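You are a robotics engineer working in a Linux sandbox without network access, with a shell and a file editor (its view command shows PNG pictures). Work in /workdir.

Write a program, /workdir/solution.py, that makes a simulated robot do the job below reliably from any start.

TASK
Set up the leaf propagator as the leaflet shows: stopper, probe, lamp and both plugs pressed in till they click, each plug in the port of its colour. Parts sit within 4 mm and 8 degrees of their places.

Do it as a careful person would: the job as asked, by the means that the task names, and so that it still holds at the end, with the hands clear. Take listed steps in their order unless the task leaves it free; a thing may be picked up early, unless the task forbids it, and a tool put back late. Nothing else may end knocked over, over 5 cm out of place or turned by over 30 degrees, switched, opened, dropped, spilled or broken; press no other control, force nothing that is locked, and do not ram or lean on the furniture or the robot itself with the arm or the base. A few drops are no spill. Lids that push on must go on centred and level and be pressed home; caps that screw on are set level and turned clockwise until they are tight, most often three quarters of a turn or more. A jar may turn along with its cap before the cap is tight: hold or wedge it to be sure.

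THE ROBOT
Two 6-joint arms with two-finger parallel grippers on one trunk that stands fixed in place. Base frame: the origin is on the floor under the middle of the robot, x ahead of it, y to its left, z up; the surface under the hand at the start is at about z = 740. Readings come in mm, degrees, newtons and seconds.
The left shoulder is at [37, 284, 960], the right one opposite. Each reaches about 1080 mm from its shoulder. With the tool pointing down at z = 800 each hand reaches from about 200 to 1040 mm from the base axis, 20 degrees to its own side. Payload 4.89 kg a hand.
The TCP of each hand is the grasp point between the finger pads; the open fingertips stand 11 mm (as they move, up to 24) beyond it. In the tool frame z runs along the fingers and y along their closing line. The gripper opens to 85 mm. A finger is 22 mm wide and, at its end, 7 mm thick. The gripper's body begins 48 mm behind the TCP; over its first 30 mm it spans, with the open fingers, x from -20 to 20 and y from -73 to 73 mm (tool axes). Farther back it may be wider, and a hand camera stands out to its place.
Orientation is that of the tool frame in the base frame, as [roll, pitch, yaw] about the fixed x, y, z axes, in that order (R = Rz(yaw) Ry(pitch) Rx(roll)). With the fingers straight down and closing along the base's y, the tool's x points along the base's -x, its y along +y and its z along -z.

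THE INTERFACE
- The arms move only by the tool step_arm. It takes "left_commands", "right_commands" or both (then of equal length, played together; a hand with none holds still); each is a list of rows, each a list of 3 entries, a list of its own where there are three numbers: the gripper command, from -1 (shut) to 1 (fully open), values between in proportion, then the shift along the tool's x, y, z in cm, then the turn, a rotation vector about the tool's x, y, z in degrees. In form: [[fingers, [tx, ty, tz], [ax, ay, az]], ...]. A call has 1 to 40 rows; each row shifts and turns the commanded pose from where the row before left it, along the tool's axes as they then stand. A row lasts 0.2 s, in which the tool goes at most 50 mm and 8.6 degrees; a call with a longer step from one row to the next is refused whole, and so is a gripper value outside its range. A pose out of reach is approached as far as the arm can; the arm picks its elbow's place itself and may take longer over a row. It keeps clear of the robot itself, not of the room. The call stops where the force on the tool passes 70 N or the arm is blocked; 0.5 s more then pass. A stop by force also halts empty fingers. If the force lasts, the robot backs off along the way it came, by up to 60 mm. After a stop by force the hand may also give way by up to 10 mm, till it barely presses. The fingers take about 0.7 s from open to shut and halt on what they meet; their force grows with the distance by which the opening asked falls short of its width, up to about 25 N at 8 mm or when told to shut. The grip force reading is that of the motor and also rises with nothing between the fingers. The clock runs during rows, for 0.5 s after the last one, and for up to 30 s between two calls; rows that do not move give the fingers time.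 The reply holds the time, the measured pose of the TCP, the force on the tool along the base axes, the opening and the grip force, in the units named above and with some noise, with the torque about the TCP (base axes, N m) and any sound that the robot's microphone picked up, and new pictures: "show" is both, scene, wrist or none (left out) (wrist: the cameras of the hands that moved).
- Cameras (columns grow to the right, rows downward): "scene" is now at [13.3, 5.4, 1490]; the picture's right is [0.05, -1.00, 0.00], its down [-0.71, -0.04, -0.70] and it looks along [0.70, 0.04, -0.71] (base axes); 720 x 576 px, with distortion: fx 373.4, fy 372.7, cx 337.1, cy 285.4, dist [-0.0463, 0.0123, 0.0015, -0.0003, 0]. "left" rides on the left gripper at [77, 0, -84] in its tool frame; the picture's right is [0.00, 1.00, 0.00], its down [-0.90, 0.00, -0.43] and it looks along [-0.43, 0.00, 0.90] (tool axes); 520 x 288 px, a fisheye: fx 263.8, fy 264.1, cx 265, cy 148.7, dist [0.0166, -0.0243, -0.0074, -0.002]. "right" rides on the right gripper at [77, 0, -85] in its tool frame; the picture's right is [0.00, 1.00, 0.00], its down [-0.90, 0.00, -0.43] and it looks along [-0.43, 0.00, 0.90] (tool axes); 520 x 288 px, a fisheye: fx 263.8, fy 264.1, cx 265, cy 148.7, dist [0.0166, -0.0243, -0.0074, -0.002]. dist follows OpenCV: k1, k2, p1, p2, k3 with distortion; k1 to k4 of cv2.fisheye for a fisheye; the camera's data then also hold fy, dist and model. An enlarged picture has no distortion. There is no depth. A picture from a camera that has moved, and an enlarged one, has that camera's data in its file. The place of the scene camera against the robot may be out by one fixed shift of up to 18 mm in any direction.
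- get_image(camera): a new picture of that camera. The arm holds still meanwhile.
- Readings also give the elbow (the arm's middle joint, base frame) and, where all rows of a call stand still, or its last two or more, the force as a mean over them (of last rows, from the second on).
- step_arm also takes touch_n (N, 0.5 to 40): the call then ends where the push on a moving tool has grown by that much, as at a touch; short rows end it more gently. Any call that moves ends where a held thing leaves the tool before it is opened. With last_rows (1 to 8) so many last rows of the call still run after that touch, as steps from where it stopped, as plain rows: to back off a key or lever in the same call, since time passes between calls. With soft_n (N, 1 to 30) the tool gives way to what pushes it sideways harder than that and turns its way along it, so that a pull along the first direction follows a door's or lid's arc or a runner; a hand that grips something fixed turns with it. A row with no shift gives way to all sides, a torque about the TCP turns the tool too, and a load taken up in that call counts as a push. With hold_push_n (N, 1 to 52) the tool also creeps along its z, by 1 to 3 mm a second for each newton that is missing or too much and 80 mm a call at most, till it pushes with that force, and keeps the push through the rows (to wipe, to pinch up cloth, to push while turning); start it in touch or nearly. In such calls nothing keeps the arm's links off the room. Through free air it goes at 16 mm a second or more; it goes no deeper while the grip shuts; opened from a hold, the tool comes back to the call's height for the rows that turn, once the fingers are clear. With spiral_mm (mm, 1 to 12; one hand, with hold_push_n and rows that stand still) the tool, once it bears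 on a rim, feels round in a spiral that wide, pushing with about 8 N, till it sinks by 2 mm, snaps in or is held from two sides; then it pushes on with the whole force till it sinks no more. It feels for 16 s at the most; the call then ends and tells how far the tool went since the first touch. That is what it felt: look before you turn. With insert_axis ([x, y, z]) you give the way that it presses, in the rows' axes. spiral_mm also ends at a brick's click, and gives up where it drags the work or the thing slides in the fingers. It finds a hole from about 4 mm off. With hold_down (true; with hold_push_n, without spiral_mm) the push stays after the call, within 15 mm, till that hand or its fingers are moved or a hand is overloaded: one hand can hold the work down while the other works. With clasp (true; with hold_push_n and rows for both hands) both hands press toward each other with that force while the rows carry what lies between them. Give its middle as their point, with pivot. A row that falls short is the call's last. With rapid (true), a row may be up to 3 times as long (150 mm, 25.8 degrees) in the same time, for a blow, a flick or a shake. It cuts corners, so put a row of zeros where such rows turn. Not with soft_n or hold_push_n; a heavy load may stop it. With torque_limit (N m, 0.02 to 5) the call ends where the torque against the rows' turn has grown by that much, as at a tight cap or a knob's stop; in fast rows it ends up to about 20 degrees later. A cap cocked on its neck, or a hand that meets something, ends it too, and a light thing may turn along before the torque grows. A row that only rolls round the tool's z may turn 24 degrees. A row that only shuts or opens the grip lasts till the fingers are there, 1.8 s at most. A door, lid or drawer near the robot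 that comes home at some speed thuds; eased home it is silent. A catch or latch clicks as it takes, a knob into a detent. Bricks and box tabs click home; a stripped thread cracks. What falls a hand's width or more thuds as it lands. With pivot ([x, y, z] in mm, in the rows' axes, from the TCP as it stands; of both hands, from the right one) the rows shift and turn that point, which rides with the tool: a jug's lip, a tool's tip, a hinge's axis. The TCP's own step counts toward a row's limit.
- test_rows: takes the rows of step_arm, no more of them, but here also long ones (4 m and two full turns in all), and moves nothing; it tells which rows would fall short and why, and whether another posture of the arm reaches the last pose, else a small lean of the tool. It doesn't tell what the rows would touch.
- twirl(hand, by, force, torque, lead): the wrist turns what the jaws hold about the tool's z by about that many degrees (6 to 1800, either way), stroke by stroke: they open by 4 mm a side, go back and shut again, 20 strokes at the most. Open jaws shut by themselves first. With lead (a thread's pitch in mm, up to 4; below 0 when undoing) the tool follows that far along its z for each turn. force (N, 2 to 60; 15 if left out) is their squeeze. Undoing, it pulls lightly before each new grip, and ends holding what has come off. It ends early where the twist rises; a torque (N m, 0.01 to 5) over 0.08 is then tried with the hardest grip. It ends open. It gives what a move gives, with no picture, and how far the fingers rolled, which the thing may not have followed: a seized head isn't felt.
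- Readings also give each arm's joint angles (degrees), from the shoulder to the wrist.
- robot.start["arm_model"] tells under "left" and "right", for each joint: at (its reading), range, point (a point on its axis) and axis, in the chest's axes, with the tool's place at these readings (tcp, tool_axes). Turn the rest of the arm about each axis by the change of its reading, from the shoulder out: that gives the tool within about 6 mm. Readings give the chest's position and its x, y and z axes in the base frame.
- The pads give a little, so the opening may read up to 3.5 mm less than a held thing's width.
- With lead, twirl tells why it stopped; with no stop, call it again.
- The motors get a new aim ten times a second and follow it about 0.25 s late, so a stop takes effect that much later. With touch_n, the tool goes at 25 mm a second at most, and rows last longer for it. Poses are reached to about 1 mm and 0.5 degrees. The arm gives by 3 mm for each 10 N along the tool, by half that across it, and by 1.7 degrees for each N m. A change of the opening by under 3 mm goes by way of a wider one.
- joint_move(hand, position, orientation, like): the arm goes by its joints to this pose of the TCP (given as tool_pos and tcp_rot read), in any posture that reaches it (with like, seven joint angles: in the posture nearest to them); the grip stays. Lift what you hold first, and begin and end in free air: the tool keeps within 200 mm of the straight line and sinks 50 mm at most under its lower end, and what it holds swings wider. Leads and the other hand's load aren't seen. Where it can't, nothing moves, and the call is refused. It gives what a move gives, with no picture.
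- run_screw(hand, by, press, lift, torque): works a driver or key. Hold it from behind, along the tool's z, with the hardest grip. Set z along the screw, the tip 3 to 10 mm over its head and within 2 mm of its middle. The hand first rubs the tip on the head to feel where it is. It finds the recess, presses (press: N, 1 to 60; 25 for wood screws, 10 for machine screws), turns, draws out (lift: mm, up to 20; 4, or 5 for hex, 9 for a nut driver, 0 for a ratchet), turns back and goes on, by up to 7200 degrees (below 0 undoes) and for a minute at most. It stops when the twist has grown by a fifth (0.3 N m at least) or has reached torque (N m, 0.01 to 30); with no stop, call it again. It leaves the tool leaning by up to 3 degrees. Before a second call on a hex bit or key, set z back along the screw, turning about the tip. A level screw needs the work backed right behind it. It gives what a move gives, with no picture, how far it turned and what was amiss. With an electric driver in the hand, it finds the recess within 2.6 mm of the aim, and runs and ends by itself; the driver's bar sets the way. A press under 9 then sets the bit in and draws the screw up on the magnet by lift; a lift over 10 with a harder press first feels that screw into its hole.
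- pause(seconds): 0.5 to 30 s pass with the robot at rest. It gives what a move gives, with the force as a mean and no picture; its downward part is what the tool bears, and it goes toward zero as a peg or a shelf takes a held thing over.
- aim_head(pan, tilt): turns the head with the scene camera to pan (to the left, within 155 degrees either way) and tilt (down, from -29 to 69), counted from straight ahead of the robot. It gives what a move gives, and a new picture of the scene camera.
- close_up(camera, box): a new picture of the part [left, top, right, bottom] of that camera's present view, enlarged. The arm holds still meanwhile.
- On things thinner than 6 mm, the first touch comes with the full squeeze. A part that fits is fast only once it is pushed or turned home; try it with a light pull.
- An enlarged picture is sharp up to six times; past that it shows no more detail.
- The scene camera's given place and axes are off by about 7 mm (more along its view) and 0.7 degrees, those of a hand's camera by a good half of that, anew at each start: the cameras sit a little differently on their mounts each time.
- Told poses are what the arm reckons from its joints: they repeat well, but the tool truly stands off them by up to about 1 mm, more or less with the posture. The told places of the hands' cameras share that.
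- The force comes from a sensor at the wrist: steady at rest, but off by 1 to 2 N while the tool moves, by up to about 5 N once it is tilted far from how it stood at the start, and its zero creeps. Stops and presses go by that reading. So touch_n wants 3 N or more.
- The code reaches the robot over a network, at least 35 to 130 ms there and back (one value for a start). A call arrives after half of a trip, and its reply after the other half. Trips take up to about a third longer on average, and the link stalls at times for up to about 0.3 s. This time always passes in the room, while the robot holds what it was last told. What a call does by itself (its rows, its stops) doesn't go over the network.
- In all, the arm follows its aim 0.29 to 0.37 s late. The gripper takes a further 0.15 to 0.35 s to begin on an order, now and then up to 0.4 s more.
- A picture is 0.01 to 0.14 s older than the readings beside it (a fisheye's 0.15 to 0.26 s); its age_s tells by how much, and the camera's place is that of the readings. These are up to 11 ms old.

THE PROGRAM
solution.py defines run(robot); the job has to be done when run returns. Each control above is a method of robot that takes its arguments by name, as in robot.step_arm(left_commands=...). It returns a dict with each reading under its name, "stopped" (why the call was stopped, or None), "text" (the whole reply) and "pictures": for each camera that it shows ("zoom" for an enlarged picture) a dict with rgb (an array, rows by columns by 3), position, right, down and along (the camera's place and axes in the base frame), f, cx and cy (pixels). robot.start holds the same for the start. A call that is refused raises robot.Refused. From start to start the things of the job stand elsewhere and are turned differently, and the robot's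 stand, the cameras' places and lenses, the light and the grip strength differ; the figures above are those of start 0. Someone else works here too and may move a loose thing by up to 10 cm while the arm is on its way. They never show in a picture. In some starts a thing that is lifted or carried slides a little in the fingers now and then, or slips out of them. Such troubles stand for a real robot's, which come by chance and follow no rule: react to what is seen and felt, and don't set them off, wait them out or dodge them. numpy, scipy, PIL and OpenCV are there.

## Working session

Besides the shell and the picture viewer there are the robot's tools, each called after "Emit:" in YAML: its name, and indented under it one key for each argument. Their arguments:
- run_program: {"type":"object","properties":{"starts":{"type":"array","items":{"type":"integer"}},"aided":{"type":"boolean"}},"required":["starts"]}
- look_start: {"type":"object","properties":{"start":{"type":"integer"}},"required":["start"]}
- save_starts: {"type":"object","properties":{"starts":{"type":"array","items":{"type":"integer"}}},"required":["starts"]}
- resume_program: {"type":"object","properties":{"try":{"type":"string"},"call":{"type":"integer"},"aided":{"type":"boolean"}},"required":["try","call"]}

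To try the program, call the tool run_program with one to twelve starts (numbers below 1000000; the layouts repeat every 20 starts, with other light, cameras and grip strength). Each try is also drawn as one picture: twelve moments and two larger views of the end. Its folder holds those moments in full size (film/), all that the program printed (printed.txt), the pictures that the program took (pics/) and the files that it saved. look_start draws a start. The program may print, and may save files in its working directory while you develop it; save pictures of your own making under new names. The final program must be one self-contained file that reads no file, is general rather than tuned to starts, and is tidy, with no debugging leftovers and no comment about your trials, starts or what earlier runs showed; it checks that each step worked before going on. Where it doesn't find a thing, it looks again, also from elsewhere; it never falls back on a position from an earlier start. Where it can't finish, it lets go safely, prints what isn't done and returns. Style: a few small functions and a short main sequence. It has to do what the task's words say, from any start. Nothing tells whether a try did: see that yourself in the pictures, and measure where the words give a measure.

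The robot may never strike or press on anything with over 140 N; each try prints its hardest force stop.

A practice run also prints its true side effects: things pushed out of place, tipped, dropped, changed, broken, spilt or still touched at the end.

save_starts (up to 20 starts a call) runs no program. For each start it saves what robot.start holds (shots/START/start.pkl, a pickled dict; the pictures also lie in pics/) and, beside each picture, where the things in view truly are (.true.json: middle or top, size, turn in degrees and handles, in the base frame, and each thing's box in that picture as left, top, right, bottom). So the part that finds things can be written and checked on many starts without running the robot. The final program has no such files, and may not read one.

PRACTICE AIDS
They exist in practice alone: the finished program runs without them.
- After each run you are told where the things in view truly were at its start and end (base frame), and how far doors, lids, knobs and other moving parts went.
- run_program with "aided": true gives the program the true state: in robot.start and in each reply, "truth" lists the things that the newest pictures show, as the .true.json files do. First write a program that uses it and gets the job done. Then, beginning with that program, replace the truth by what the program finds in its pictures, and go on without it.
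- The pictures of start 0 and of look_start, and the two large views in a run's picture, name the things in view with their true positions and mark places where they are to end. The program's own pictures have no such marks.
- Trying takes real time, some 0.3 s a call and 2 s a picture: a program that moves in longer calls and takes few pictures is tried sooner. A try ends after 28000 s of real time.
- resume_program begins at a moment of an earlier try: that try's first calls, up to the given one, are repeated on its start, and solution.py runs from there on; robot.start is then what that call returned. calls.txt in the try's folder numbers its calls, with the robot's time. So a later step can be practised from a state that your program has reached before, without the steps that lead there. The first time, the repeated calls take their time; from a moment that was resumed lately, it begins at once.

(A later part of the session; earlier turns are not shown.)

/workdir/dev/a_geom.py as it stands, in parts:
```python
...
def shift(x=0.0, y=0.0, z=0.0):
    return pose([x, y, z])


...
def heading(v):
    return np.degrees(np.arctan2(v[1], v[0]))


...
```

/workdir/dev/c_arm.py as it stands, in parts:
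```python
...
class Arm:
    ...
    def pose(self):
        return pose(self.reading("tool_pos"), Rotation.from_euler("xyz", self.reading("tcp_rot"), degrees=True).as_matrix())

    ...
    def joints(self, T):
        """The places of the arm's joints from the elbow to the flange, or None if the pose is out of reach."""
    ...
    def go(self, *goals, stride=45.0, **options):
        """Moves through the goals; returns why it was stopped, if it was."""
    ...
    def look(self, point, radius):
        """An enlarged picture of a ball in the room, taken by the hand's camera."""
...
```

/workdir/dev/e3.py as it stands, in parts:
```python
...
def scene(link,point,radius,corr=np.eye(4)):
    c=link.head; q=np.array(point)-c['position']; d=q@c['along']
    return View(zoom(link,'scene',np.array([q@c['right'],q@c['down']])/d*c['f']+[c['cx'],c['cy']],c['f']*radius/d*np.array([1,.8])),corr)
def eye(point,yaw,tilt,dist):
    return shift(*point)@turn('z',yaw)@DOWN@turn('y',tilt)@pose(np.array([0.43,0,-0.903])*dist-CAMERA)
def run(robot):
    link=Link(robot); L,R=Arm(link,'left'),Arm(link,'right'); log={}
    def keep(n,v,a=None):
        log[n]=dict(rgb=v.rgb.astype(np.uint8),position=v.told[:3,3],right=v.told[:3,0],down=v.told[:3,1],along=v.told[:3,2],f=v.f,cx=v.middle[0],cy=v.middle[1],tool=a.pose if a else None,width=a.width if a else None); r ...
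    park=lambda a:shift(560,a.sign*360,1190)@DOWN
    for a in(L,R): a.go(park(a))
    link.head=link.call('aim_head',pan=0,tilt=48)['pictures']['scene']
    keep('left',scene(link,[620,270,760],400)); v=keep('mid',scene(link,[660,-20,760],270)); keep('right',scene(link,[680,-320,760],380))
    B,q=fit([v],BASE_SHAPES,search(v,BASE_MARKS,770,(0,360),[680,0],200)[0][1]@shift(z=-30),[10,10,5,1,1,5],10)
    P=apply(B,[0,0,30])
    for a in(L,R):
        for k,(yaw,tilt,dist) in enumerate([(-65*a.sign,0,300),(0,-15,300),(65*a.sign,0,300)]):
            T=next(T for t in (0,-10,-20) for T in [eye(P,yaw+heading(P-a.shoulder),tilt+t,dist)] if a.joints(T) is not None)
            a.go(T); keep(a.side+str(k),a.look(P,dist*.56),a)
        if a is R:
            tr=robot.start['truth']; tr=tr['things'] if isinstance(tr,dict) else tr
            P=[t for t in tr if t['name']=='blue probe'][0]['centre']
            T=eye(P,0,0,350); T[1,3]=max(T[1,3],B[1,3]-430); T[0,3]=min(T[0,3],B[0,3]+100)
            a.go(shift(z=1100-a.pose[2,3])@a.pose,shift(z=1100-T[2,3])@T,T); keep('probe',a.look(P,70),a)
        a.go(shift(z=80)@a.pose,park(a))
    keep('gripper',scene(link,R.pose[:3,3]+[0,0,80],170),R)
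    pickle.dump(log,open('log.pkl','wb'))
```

View /tmp/a.png

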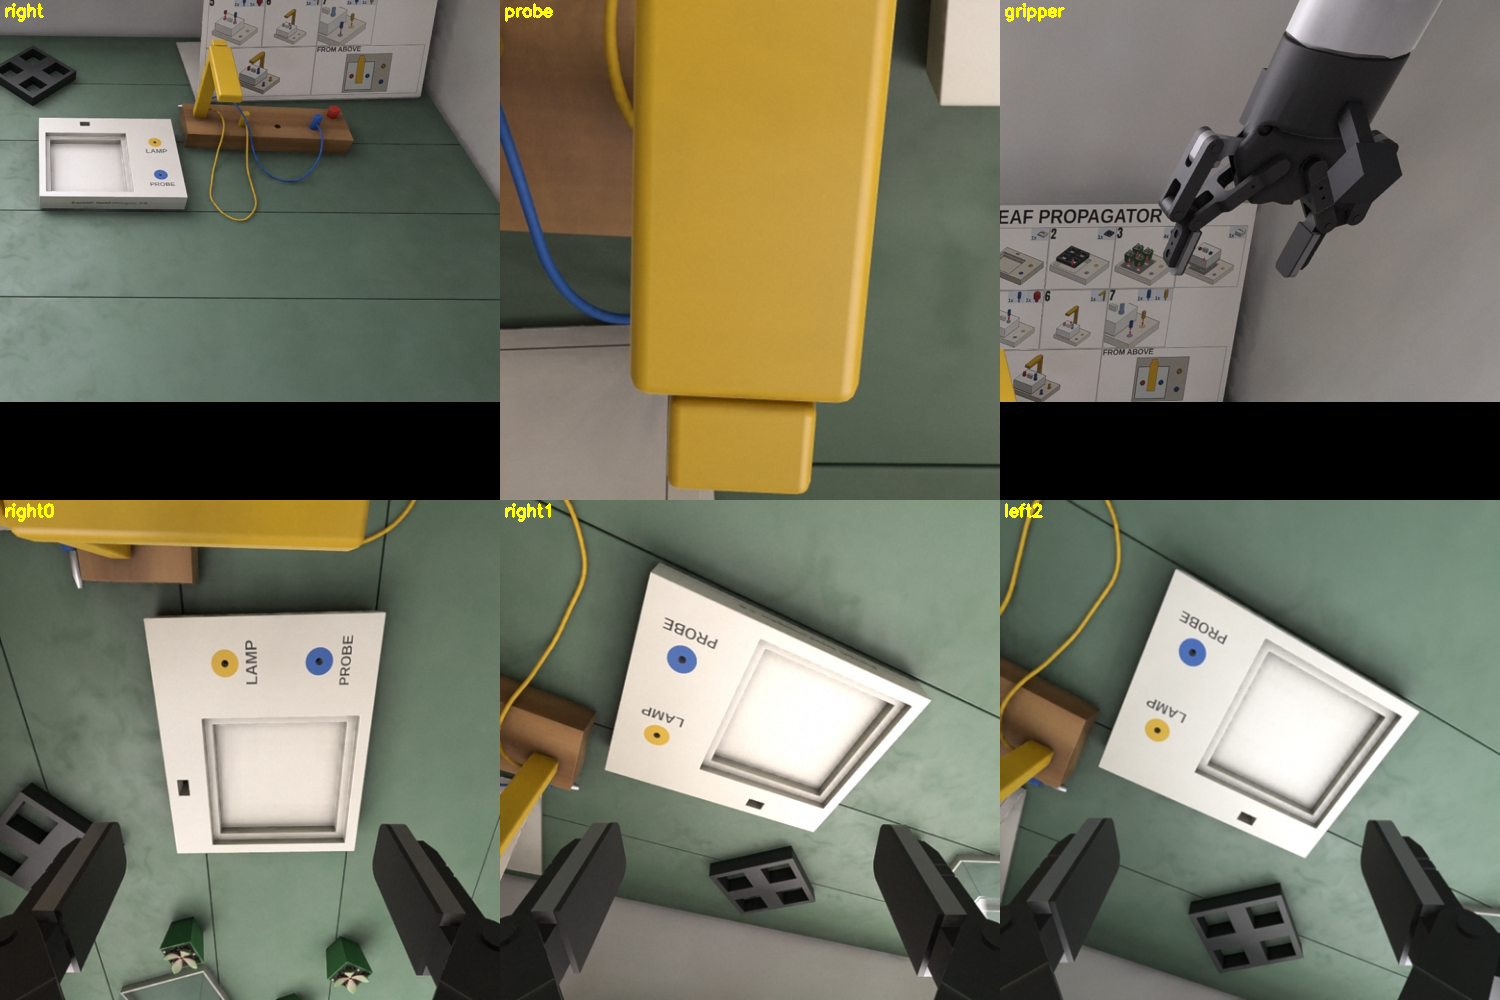

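```bash
cd /workdir/dev; python3 - <<'E'
s=open('e3.py').read()
s=s.replace("T=eye(P,0,0,350); T[1,3]=max(T[1,3],B[1,3]-430); T[0,3]=min(T[0,3],B[0,3]+100)","""ly=[t for t in tr if t['name']=='grow lamp'][0]['centre'][1]
            T=eye(P,0,10,330); T[1,3]=max(T[1,3],B[1,3]-430)
            if abs(T[1,3]-ly)<90: T[1,3]=ly+90*np.sign(T[1,3]-ly-5)
            while a.joints(T) is None: T[0,3]-=10""")
s=s.replace("a.go(shift(z=1100-a.pose[2,3])@a.pose,shift(z=1100-T[2,3])@T,T); keep('probe',a.look(P,70),a)","a.go(shift(-40,0,1060-a.pose[2,3])@a.pose,shift(-40,0,1060-T[2,3])@T,T); keep('probe',a.look(P,90),a)")
s=s.replace("    keep('gripper',scene(link,R.pose[:3,3]+[0,0,80],170),R)\n","")
s=s.replace("eye(P,yaw+heading(P-a.shoulder),tilt+t,dist)","eye(P,yaw+heading(P-a.shoulder),tilt+t,dist+30)")
open('e3.py','w').write(s)
E
cat a_geom.py b_see.py c_arm.py d_parts.py e3.py > ../solution.py
```

```text
(no output)
```

Emit:
run_program:
  starts: [32,6,10,11,13,14,15,16,17,18,19]
  aided: true

```text
start 32: the program ran to its end; ended at 31 s after 29 calls; force stops 0; side effects: none; picture: runs/010_start32/film.png
truly, at the start (base frame, mm): cell grid middle [988.0, 9.0, 750.0], turned 45.0 degrees; leaf cutting cell middle [712.0, 305.0, 765.0], turned 118.0 degrees; leaf cutting cell middle [849.0, 144.0, 765.0], turned 19.0 degrees; leaf cutting cell middle [646.0, 184.0, 765.0], turned 57.0 degrees; leaf cutting cell middle [690.0, 395.0, 765.0], turned -89.0 degrees; clear dome middle [870.0, 302.0, 780.0], turned -69.0 degrees; vent stopper middle [850.0, -508.0, 774.0], turned -93.0 degrees; blue probe middle [887.0, -276.0, 758.0], turned -3.0 degrees; grow lamp middle [788.0, -275.0, 835.0], turned -93.0 degrees; yellow plug middle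 [824.0, -347.0, 779.0], turned -93.0 degrees; blue plug middle [818.0, -466.0, 779.0], turned -93.0 degrees; lamp lead middle [735.0, -315.0, 755.0]; propagator base middle [749.0, -115.0, 755.0], turned -90.0 degrees
truly, at the end (base frame, mm): cell grid middle [988.0, 9.0, 750.0], turned 45.0 degrees; leaf cutting cell middle [712.0, 305.0, 765.0], turned 118.0 degrees; leaf cutting cell middle [849.0, 144.0, 765.0], turned 19.0 degrees; leaf cutting cell middle [646.0, 184.0, 765.0], turned 57.0 degrees; leaf cutting cell middle [690.0, 395.0, 765.0], turned -89.0 degrees; clear dome middle [870.0, 302.0, 780.0], turned -69.0 degrees; vent stopper middle [850.0, -508.0, 774.0], turned -93.0 degrees; blue probe middle [887.0, -276.0, 758.0], turned -3.0 degrees; grow lamp middle [788.0, -275.0, 835.0], turned -93.0 degrees; yellow plug middle [824.0, -347.0, 779.0], turned -93.0 degrees; blue plug middle [818.0, -466.0, 779.0], turned -93.0 degrees; propagator base middle [749.0, -115.0, 755.0], turned -90.0 degrees; lamp lead middle [735.0, -315.0, 755.0]; probe lead middle [804.0, -374.0, 768.0]; parts block middle [834.0, -390.0, 756.0], turned -93.0 degrees

start 6: the program ran to its end; ended at 45 s after 29 calls; force stops 0; side effects: none; picture: runs/010_start6/film.png
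truly, at the start (base frame, mm): cell grid middle [768.0, 194.0, 750.0], turned 65.0 degrees; leaf cutting cell middle [546.0, 374.0, 765.0], turned 30.0 degrees; leaf cutting cell middle [484.0, 249.0, 765.0], turned 3.0 degrees; leaf cutting cell middle [476.0, 161.0, 765.0], turned 114.0 degrees; leaf cutting cell middle [579.0, 132.0, 765.0], turned 90.0 degrees; clear dome middle [693.0, 381.0, 780.0], turned 178.0 degrees; vent stopper middle [771.0, -487.0, 774.0], turned -86.0 degrees; blue probe middle [789.0, -539.0, 748.0], turned 129.0 degrees; grow lamp middle [680.0, -263.0, 835.0], turned -86.0 degrees; yellow plug middle [724.0, -330.0, 779.0], turned -86.0 degrees; blue plug middle [734.0, -449.0, 779.0], turned -86.0 degrees; lamp lead middle [633.0, -309.0, 755.0]; parts block middle [740.0, -371.0, 756.0], turned -86.0 degrees; propagator leaflet middle [912.0, -410.0, 873.0], turned -86.0 degrees; probe lead middle [710.0, -508.0, 758.0]; propagator base middle [649.0, -65.0, 755.0], turned -90.0 degrees
truly, at the end (base frame, mm): cell grid middle [768.0, 194.0, 750.0], turned 65.0 degrees; leaf cutting cell middle [546.0, 374.0, 765.0], turned 30.0 degrees; leaf cutting cell middle [484.0, 249.0, 765.0], turned 3.0 degrees; leaf cutting cell middle [476.0, 161.0, 765.0], turned 114.0 degrees; leaf cutting cell middle [579.0, 132.0, 765.0], turned 90.0 degrees; clear dome middle [693.0, 381.0, 780.0], turned 178.0 degrees; vent stopper middle [771.0, -487.0, 774.0], turned -86.0 degrees; blue probe middle [789.0, -539.0, 748.0], turned 129.0 degrees; grow lamp middle [680.0, -263.0, 835.0], turned -86.0 degrees; yellow plug middle [724.0, -330.0, 779.0], turned -86.0 degrees; blue plug middle [734.0, -449.0, 779.0], turned -86.0 degrees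; lamp lead middle [633.0, -309.0, 755.0]

start 10: the program ran to its end; ended at 43 s after 29 calls; force stops 0; side effects: none; picture: runs/010_start10/film.png
truly, at the start (base frame, mm): cell grid middle [899.0, 109.0, 750.0], turned -92.0 degrees; leaf cutting cell middle [394.0, 259.0, 765.0], turned 43.0 degrees; leaf cutting cell middle [898.0, 234.0, 765.0], turned 132.0 degrees; leaf cutting cell middle [553.0, 206.0, 765.0], turned -174.0 degrees; leaf cutting cell middle [533.0, 387.0, 765.0], turned -56.0 degrees; clear dome middle [686.0, 284.0, 780.0], turned 93.0 degrees; vent stopper middle [674.0, -392.0, 774.0], turned -96.0 degrees; blue probe middle [680.0, -491.0, 748.0], turned 156.0 degrees; grow lamp middle [624.0, -155.0, 835.0], turned -96.0 degrees; yellow plug middle [656.0, -229.0, 779.0], turned -96.0 degrees; blue plug middle [644.0, -348.0, 779.0], turned -96.0 degrees; parts block middle [664.0, -272.0, 756.0], turned -96.0 degrees; probe lead middle [565.0, -431.0, 751.0]; propagator leaflet middle [912.0, -247.0, 873.0], turned -90.0 degrees; lamp lead middle [570.0, -193.0, 755.0]; propagator base middle [648.0, 35.0, 755.0], turned -90.0 degrees
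truly, at the end (base frame, mm): cell grid middle [899.0, 109.0, 750.0], turned -92.0 degrees; leaf cutting cell middle [394.0, 259.0, 765.0], turned 43.0 degrees; leaf cutting cell middle [898.0, 234.0, 765.0], turned 132.0 degrees; leaf cutting cell middle [553.0, 206.0, 765.0], turned -174.0 degrees; leaf cutting cell middle [533.0, 387.0, 765.0], turned -56.0 degrees; clear dome middle [686.0, 284.0, 780.0], turned 93.0 degrees; vent stopper middle [674.0, -392.0, 774.0], turned -96.0 degrees; blue probe middle [680.0, -491.0, 748.0], turned 156.0 degrees; grow lamp middle [624.0, -155.0, 835.0], turned -96.0 degrees; yellow plug middle [656.0, -229.0, 779.0], turned -96.0 degrees; blue plug middle [644.0, -348.0, 779.0], turned -96.0 degrees; probe lead middle [565.0, -431.0, 751.0]

start 11: the program ran to its end; ended at 45 s after 29 calls; force stops 0; side effects: none; picture: runs/010_start11/film.png
truly, at the start (base frame, mm): cell grid middle [914.0, 208.0, 750.0], turned -99.0 degrees; leaf cutting cell middle [466.0, 182.0, 765.0], turned 72.0 degrees; leaf cutting cell middle [736.0, 249.0, 765.0], turned -50.0 degrees; leaf cutting cell middle [618.0, 353.0, 765.0], turned -45.0 degrees; leaf cutting cell middle [902.0, 58.0, 765.0], turned -139.0 degrees; clear dome middle [875.0, 442.0, 780.0], turned -155.0 degrees; vent stopper middle [779.0, -412.0, 774.0], turned -84.0 degrees; blue probe middle [665.0, -304.0, 748.0], turned 123.0 degrees; grow lamp middle [682.0, -191.0, 835.0], turned -84.0 degrees; yellow plug middle [729.0, -257.0, 779.0], turned -84.0 degrees; blue plug middle [741.0, -376.0, 779.0], turned -84.0 degrees; probe lead middle [615.0, -364.0, 753.0]; parts block middle [745.0, -298.0, 756.0], turned -84.0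 degrees; lamp lead middle [637.0, -239.0, 755.0]; propagator base middle [699.0, 35.0, 755.0], turned -90.0 degrees; propagator leaflet middle [964.0, -269.0, 873.0], turned -97.0 degrees
truly, at the end (base frame, mm): cell grid middle [914.0, 208.0, 750.0], turned -99.0 degrees; leaf cutting cell middle [466.0, 182.0, 765.0], turned 72.0 degrees; leaf cutting cell middle [736.0, 249.0, 765.0], turned -50.0 degrees; leaf cutting cell middle [618.0, 353.0, 765.0], turned -45.0 degrees; leaf cutting cell middle [902.0, 58.0, 765.0], turned -139.0 degrees; clear dome middle [875.0, 442.0, 780.0], turned -155.0 degrees; vent stopper middle [779.0, -412.0, 774.0], turned -84.0 degrees; blue probe middle [665.0, -304.0, 748.0], turned 123.0 degrees; grow lamp middle [682.0, -191.0, 835.0], turned -84.0 degrees; yellow plug middle [729.0, -257.0, 779.0], turned -84.0 degrees; blue plug middle [741.0, -376.0, 779.0], turned -84.0 degrees; probe lead middle [615.0, -364.0, 753.0]

start 13: the program ran to its end; ended at 44 s after 29 calls; force stops 0; side effects: none; picture: runs/010_start13/film.png
truly, at the start (base frame, mm): cell grid middle [678.0, 230.0, 750.0], turned 176.0 degrees; leaf cutting cell middle [641.0, 423.0, 765.0], turned -16.0 degrees; leaf cutting cell middle [560.0, 265.0, 765.0], turned 88.0 degrees; leaf cutting cell middle [355.0, 359.0, 765.0], turned 168.0 degrees; leaf cutting cell middle [438.0, 130.0, 765.0], turned -7.0 degrees; clear dome middle [850.0, 413.0, 780.0], turned 69.0 degrees; vent stopper middle [726.0, -382.0, 774.0], turned -94.0 degrees; blue probe middle [629.0, -372.0, 748.0], turned -97.0 degrees; grow lamp middle [670.0, -147.0, 835.0], turned -94.0 degrees; yellow plug middle [704.0, -220.0, 779.0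], turned -94.0 degrees; blue plug middle [695.0, -340.0, 779.0], turned -89.0 degrees; probe lead middle [590.0, -317.0, 757.0]; parts block middle [713.0, -263.0, 756.0], turned -94.0 degrees; propagator leaflet middle [883.0, -297.0, 873.0], turned -88.0 degrees; propagator base middle [598.0, 35.0, 755.0], turned -90.0 degrees; lamp lead middle [617.0, -186.0, 755.0]
truly, at the end (base frame, mm): cell grid middle [678.0, 230.0, 750.0], turned 176.0 degrees; leaf cutting cell middle [641.0, 423.0, 765.0], turned -16.0 degrees; leaf cutting cell middle [560.0, 265.0, 765.0], turned 88.0 degrees; leaf cutting cell middle [355.0, 359.0, 765.0], turned 168.0 degrees; leaf cutting cell middle [438.0, 130.0, 765.0], turned -7.0 degrees; clear dome middle [850.0, 413.0, 780.0], turned 69.0 degrees; vent stopper middle [726.0, -382.0, 774.0], turned -94.0 degrees; blue probe middle [629.0, -372.0, 748.0], turned -97.0 degrees; grow lamp middle [670.0, -147.0, 835.0], turned -94.0 degrees; yellow plug middle [704.0, -220.0, 779.0], turned -94.0 degrees; blue plug middle [695.0, -340.0, 779.0], turned -89.0 degrees; probe lead middle [590.0, -317.0, 757.0]

start 14: the program ran to its end; ended at 43 s after 29 calls; force stops 0; side effects: none; picture: runs/010_start14/film.png
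truly, at the start (base frame, mm): cell grid middle [934.0, 179.0, 750.0], turned -140.0 degrees; leaf cutting cell middle [567.0, 507.0, 765.0], turned 114.0 degrees; leaf cutting cell middle [509.0, 22.0, 765.0], turned 118.0 degrees; leaf cutting cell middle [556.0, 193.0, 765.0], turned 54.0 degrees; leaf cutting cell middle [592.0, 278.0, 765.0], turned 4.0 degrees; clear dome middle [810.0, 500.0, 780.0], turned -109.0 degrees; vent stopper middle [766.0, -355.0, 774.0], turned -96.0 degrees; blue probe middle [772.0, -449.0, 748.0], turned -149.0 degrees; grow lamp middle [719.0, -119.0, 835.0], turned -96.0 degrees; yellow plug middle [750.0, -193.0, 779.0], turned -96.0 degrees; blue plug middle [737.0, -312.0, 779.0], turned -96.0 degrees; lamp lead middle [664.0, -155.0, 755.0]; parts block middle [757.0, -236.0, 756.0], turned -96.0 degrees; probe lead middle [661.0, -408.0, 752.0]; propagator base middle [699.0, 35.0, 755.0], turned -90.0 degrees; propagator leaflet middle [978.0, -221.0, 873.0], turned -89.0 degrees
truly, at the end (base frame, mm): cell grid middle [934.0, 179.0, 750.0], turned -140.0 degrees; leaf cutting cell middle [567.0, 507.0, 765.0], turned 114.0 degrees; leaf cutting cell middle [509.0, 22.0, 765.0], turned 118.0 degrees; leaf cutting cell middle [556.0, 193.0, 765.0], turned 54.0 degrees; leaf cutting cell middle [592.0, 278.0, 765.0], turned 4.0 degrees; clear dome middle [810.0, 500.0, 780.0], turned -109.0 degrees; vent stopper middle [766.0, -355.0, 774.0], turned -96.0 degrees; blue probe middle [772.0, -449.0, 748.0], turned -149.0 degrees; grow lamp middle [719.0, -119.0, 835.0], turned -96.0 degrees; yellow plug middle [750.0, -193.0, 779.0], turned -96.0 degrees; blue plug middle [737.0, -312.0, 779.0], turned -96.0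 degrees

start 15: the program ran to its end; ended at 45 s after 29 calls; force stops 0; side effects: none; picture: runs/010_start15/film.png
truly, at the start (base frame, mm): cell grid middle [732.0, 254.0, 750.0], turned 164.0 degrees; leaf cutting cell middle [471.0, 407.0, 765.0], turned -162.0 degrees; leaf cutting cell middle [454.0, 171.0, 765.0], turned -100.0 degrees; leaf cutting cell middle [742.0, 24.0, 765.0], turned 15.0 degrees; leaf cutting cell middle [811.0, 111.0, 765.0], turned 0.0 degrees; clear dome middle [617.0, 471.0, 780.0], turned 154.0 degrees; vent stopper middle [671.0, -450.0, 774.0], turned -95.0 degrees; blue probe middle [710.0, -280.0, 775.0], turned -20.0 degrees; grow lamp middle [618.0, -215.0, 835.0], turned -95.0 degrees; yellow plug middle [651.0, -288.0, 779.0], turned -95.0 degrees; blue plug middle [641.0, -407.0, 779.0], turned -95.0 degrees; probe lead middle [584.0, -361.0, 763.0]; parts block middle [659.0, -331.0, 756.0], turned -95.0 degrees; lamp lead middle [564.0, -253.0, 755.0]; propagator leaflet middle [848.0, -336.0, 873.0], turned -95.0 degrees; propagator base middle [598.0, 35.0, 755.0], turned -90.0 degrees
truly, at the end (base frame, mm): cell grid middle [732.0, 254.0, 750.0], turned 164.0 degrees; leaf cutting cell middle [471.0, 407.0, 765.0], turned -162.0 degrees; leaf cutting cell middle [454.0, 171.0, 765.0], turned -100.0 degrees; leaf cutting cell middle [742.0, 24.0, 765.0], turned 15.0 degrees; leaf cutting cell middle [811.0, 111.0, 765.0], turned 0.0 degrees; clear dome middle [617.0, 471.0, 780.0], turned 154.0 degrees; vent stopper middle [671.0, -450.0, 774.0], turned -95.0 degrees; blue probe middle [710.0, -280.0, 775.0], turned -20.0 degrees; grow lamp middle [618.0, -215.0, 835.0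], turned -95.0 degrees; yellow plug middle [651.0, -288.0, 779.0], turned -95.0 degrees; blue plug middle [641.0, -407.0, 779.0], turned -95.0 degrees; probe lead middle [584.0, -361.0, 763.0]; parts block middle [659.0, -331.0, 756.0], turned -95.0 degrees; lamp lead middle [564.0, -253.0, 755.0]

start 16: the program ran to its end; ended at 41 s after 29 calls; force stops 0; side effects: none; picture: runs/010_start16/film.png
truly, at the start (base frame, mm): cell grid middle [945.0, -52.0, 750.0], turned -102.0 degrees; leaf cutting cell middle [634.0, 428.0, 765.0], turned 71.0 degrees; leaf cutting cell middle [575.0, 296.0, 765.0], turned -21.0 degrees; leaf cutting cell middle [939.0, 76.0, 765.0], turned -101.0 degrees; leaf cutting cell middle [714.0, 451.0, 765.0], turned -162.0 degrees; clear dome middle [749.0, 260.0, 780.0], turned -81.0 degrees; vent stopper middle [831.0, -498.0, 774.0], turned -95.0 degrees; blue probe middle [866.0, -175.0, 748.0], turned 50.0 degrees; grow lamp middle [779.0, -262.0, 835.0], turned -95.0 degrees; yellow plug middle [812.0, -335.0, 779.0], turned -95.0 degrees; blue plug middle [801.0, -455.0, 779.0], turned -95.0 degrees; lamp lead middle [725.0, -300.0, 755.0]
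truly, at the end (base frame, mm): cell grid middle [945.0, -52.0, 750.0], turned -102.0 degrees; leaf cutting cell middle [634.0, 428.0, 765.0], turned 71.0 degrees; leaf cutting cell middle [575.0, 296.0, 765.0], turned -21.0 degrees; leaf cutting cell middle [939.0, 76.0, 765.0], turned -101.0 degrees; leaf cutting cell middle [714.0, 451.0, 765.0], turned -162.0 degrees; clear dome middle [749.0, 260.0, 780.0], turned -81.0 degrees; vent stopper middle [831.0, -498.0, 774.0], turned -95.0 degrees; blue probe middle [866.0, -175.0, 748.0], turned 50.0 degrees; grow lamp middle [779.0, -262.0, 835.0], turned -95.0 degrees; yellow plug middle [812.0, -335.0, 779.0], turned -95.0 degrees; blue plug middle [801.0, -455.0, 779.0], turned -95.0 degrees; probe lead middle [759.0, -315.0, 752.0]; lamp lead middle [725.0, -300.0, 755.0]; propagator base middle [749.0, -15.0, 755.0], turned -90.0 degrees; parts block middle [820.0, -379.0, 756.0], turned -95.0 degrees; propagator leaflet middle [1034.0, -393.0, 873.0], turned -90.0 degrees

start 17: the program ran to its end; ended at 44 s after 29 calls; force stops 0; side effects: none; picture: runs/010_start17/film.png
truly, at the start (base frame, mm): cell grid middle [931.0, 90.0, 750.0], turned -164.0 degrees; leaf cutting cell middle [672.0, 219.0, 765.0], turned 157.0 degrees; leaf cutting cell middle [515.0, 480.0, 765.0], turned 51.0 degrees; leaf cutting cell middle [597.0, 495.0, 765.0], turned 47.0 degrees; leaf cutting cell middle [667.0, 314.0, 765.0], turned -127.0 degrees; clear dome middle [805.0, 302.0, 780.0], turned 85.0 degrees; vent stopper middle [733.0, -390.0, 774.0], turned -99.0 degrees; blue probe middle [641.0, -238.0, 749.0], turned -174.0 degrees; grow lamp middle [695.0, -151.0, 835.0],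 turned -99.0 degrees; yellow plug middle [724.0, -227.0, 779.0], turned -99.0 degrees; blue plug middle [705.0, -345.0, 779.0], turned -99.0 degrees; probe lead middle [575.0, -314.0, 752.0]; lamp lead middle [639.0, -186.0, 755.0]; parts block middle [729.0, -270.0, 756.0], turned -99.0 degrees; propagator base middle [699.0, 35.0, 755.0], turned -90.0 degrees
truly, at the end (base frame, mm): cell grid middle [931.0, 90.0, 750.0], turned -164.0 degrees; leaf cutting cell middle [672.0, 219.0, 765.0], turned 157.0 degrees; leaf cutting cell middle [515.0, 480.0, 765.0], turned 51.0 degrees; leaf cutting cell middle [597.0, 495.0, 765.0], turned 47.0 degrees; leaf cutting cell middle [667.0, 314.0, 765.0], turned -127.0 degrees; clear dome middle [805.0, 302.0, 780.0], turned 85.0 degrees; vent stopper middle [733.0, -390.0, 774.0], turned -99.0 degrees; blue probe middle [641.0, -238.0, 749.0], turned -174.0 degrees; grow lamp middle [695.0, -151.0, 835.0], turned -99.0 degrees; yellow plug middle [724.0, -227.0, 779.0], turned -99.0 degrees; blue plug middle [705.0, -345.0, 779.0], turned -99.0 degrees; probe lead middle [575.0, -314.0, 752.0]

start 18: the program ran to its end; ended at 44 s after 29 calls; force stops 0; side effects: none; picture: runs/010_start18/film.png
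truly, at the start (base frame, mm): cell grid middle [477.0, 254.0, 750.0], turned 89.0 degrees; leaf cutting cell middle [676.0, 294.0, 765.0], turned 171.0 degrees; leaf cutting cell middle [737.0, 144.0, 765.0], turned 44.0 degrees; leaf cutting cell middle [442.0, -35.0, 765.0], turned -134.0 degrees; leaf cutting cell middle [449.0, 396.0, 765.0], turned 125.0 degrees; clear dome middle [849.0, 281.0, 780.0], turned 109.0 degrees; vent stopper middle [742.0, -470.0, 774.0], turned -87.0 degrees; blue probe middle [770.0, -315.0, 749.0], turned -178.0 degrees; grow lamp middle [656.0, -245.0, 835.0], turned -87.0 degrees; yellow plug middle [699.0, -312.0, 779.0], turned -87.0 degrees; blue plug middle [706.0, -432.0, 779.0], turned -87.0 degrees; lamp lead middle [608.0, -290.0, 755.0]; probe lead middle [665.0, -332.0, 764.0]; parts block middle [713.0, -354.0, 756.0], turned -87.0 degrees; propagator base middle [649.0, -15.0, 755.0], turned -90.0 degrees
truly, at the end (base frame, mm): cell grid middle [477.0, 254.0, 750.0], turned 89.0 degrees; leaf cutting cell middle [676.0, 294.0, 765.0], turned 171.0 degrees; leaf cutting cell middle [737.0, 144.0, 765.0], turned 44.0 degrees; leaf cutting cell middle [442.0, -35.0, 765.0], turned -134.0 degrees; leaf cutting cell middle [449.0, 396.0, 765.0], turned 125.0 degrees; clear dome middle [849.0, 281.0, 780.0], turned 109.0 degrees; vent stopper middle [742.0, -470.0, 774.0], turned -87.0 degrees; blue probe middle [770.0, -315.0, 749.0], turned -178.0 degrees; grow lamp middle [656.0, -245.0, 835.0], turned -87.0 degrees; yellow plug middle [699.0, -312.0, 779.0], turned -87.0 degrees; blue plug middle [706.0, -432.0, 779.0], turned -87.0 degrees; probe lead middle [665.0, -332.0, 764.0]; lamp lead middle [608.0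, -290.0, 755.0]

start 19: the program ran to its end; ended at 45 s after 29 calls; force stops 0; side effects: none; picture: runs/010_start19/film.png
truly, at the start (base frame, mm): cell grid middle [913.0, 64.0, 750.0], turned 139.0 degrees; leaf cutting cell middle [688.0, 239.0, 765.0], turned -128.0 degrees; leaf cutting cell middle [480.0, 410.0, 765.0], turned -102.0 degrees; leaf cutting cell middle [486.0, 148.0, 765.0], turned -157.0 degrees; leaf cutting cell middle [793.0, -45.0, 765.0], turned -178.0 degrees; clear dome middle [696.0, 410.0, 780.0], turned -129.0 degrees; vent stopper middle [761.0, -420.0, 774.0], turned -79.0 degrees; blue probe middle [760.0, -492.0, 748.0], turned -96.0 degrees; grow lamp middle [645.0, -209.0, 835.0], turned -79.0 degrees; yellow plug middle [697.0, -270.0, 779.0], turned -79.0 degrees; blue plug middle [720.0, -388.0, 779.0], turned -79.0 degrees; lamp lead middle [604.0, -260.0, 755.0]; parts block middle [717.0, -309.0, 756.0], turned -79.0 degrees; propagator base middle [649.0, -15.0, 755.0], turned -90.0 degrees; probe lead middle [659.0, -497.0, 757.0]
truly, at the end (base frame, mm): cell grid middle [913.0, 64.0, 750.0], turned 139.0 degrees; leaf cutting cell middle [688.0, 239.0, 765.0], turned -128.0 degrees; leaf cutting cell middle [480.0, 410.0, 765.0], turned -102.0 degrees; leaf cutting cell middle [486.0, 148.0, 765.0], turned -157.0 degrees; leaf cutting cell middle [793.0, -45.0, 765.0], turned -178.0 degrees; clear dome middle [696.0, 410.0, 780.0], turned -129.0 degrees; vent stopper middle [761.0, -420.0, 774.0], turned -79.0 degrees; blue probe middle [760.0, -492.0, 748.0], turned -96.0 degrees; grow lamp middle [645.0, -209.0, 835.0], turned -79.0 degrees; yellow plug middle [697.0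, -270.0, 779.0], turned -79.0 degrees; blue plug middle [720.0, -388.0, 779.0], turned -79.0 degrees; lamp lead middle [604.0, -260.0, 755.0]
```

```bash
cd /workdir; ls; ls dev; wc -l dev/*.py
```

```text
dev
pics
runs
shots
solution.py
start0
tab.py
a_geom.py
b_see.py
c_arm.py
d_parts.py
e1.py
e2.py
e3.py
m1.py
m2.py
pics.py
sheet.py
t1.py
x0.py
  111 dev/a_geom.py
  165 dev/b_see.py
  150 dev/c_arm.py
   14 dev/d_parts.py
   36 dev/e1.py
   28 dev/e2.py
   30 dev/e3.py
   48 dev/m1.py
   55 dev/m2.py
   17 dev/pics.py
   12 dev/sheet.py
   23 dev/t1.py
   41 dev/x0.py
  730 total
```

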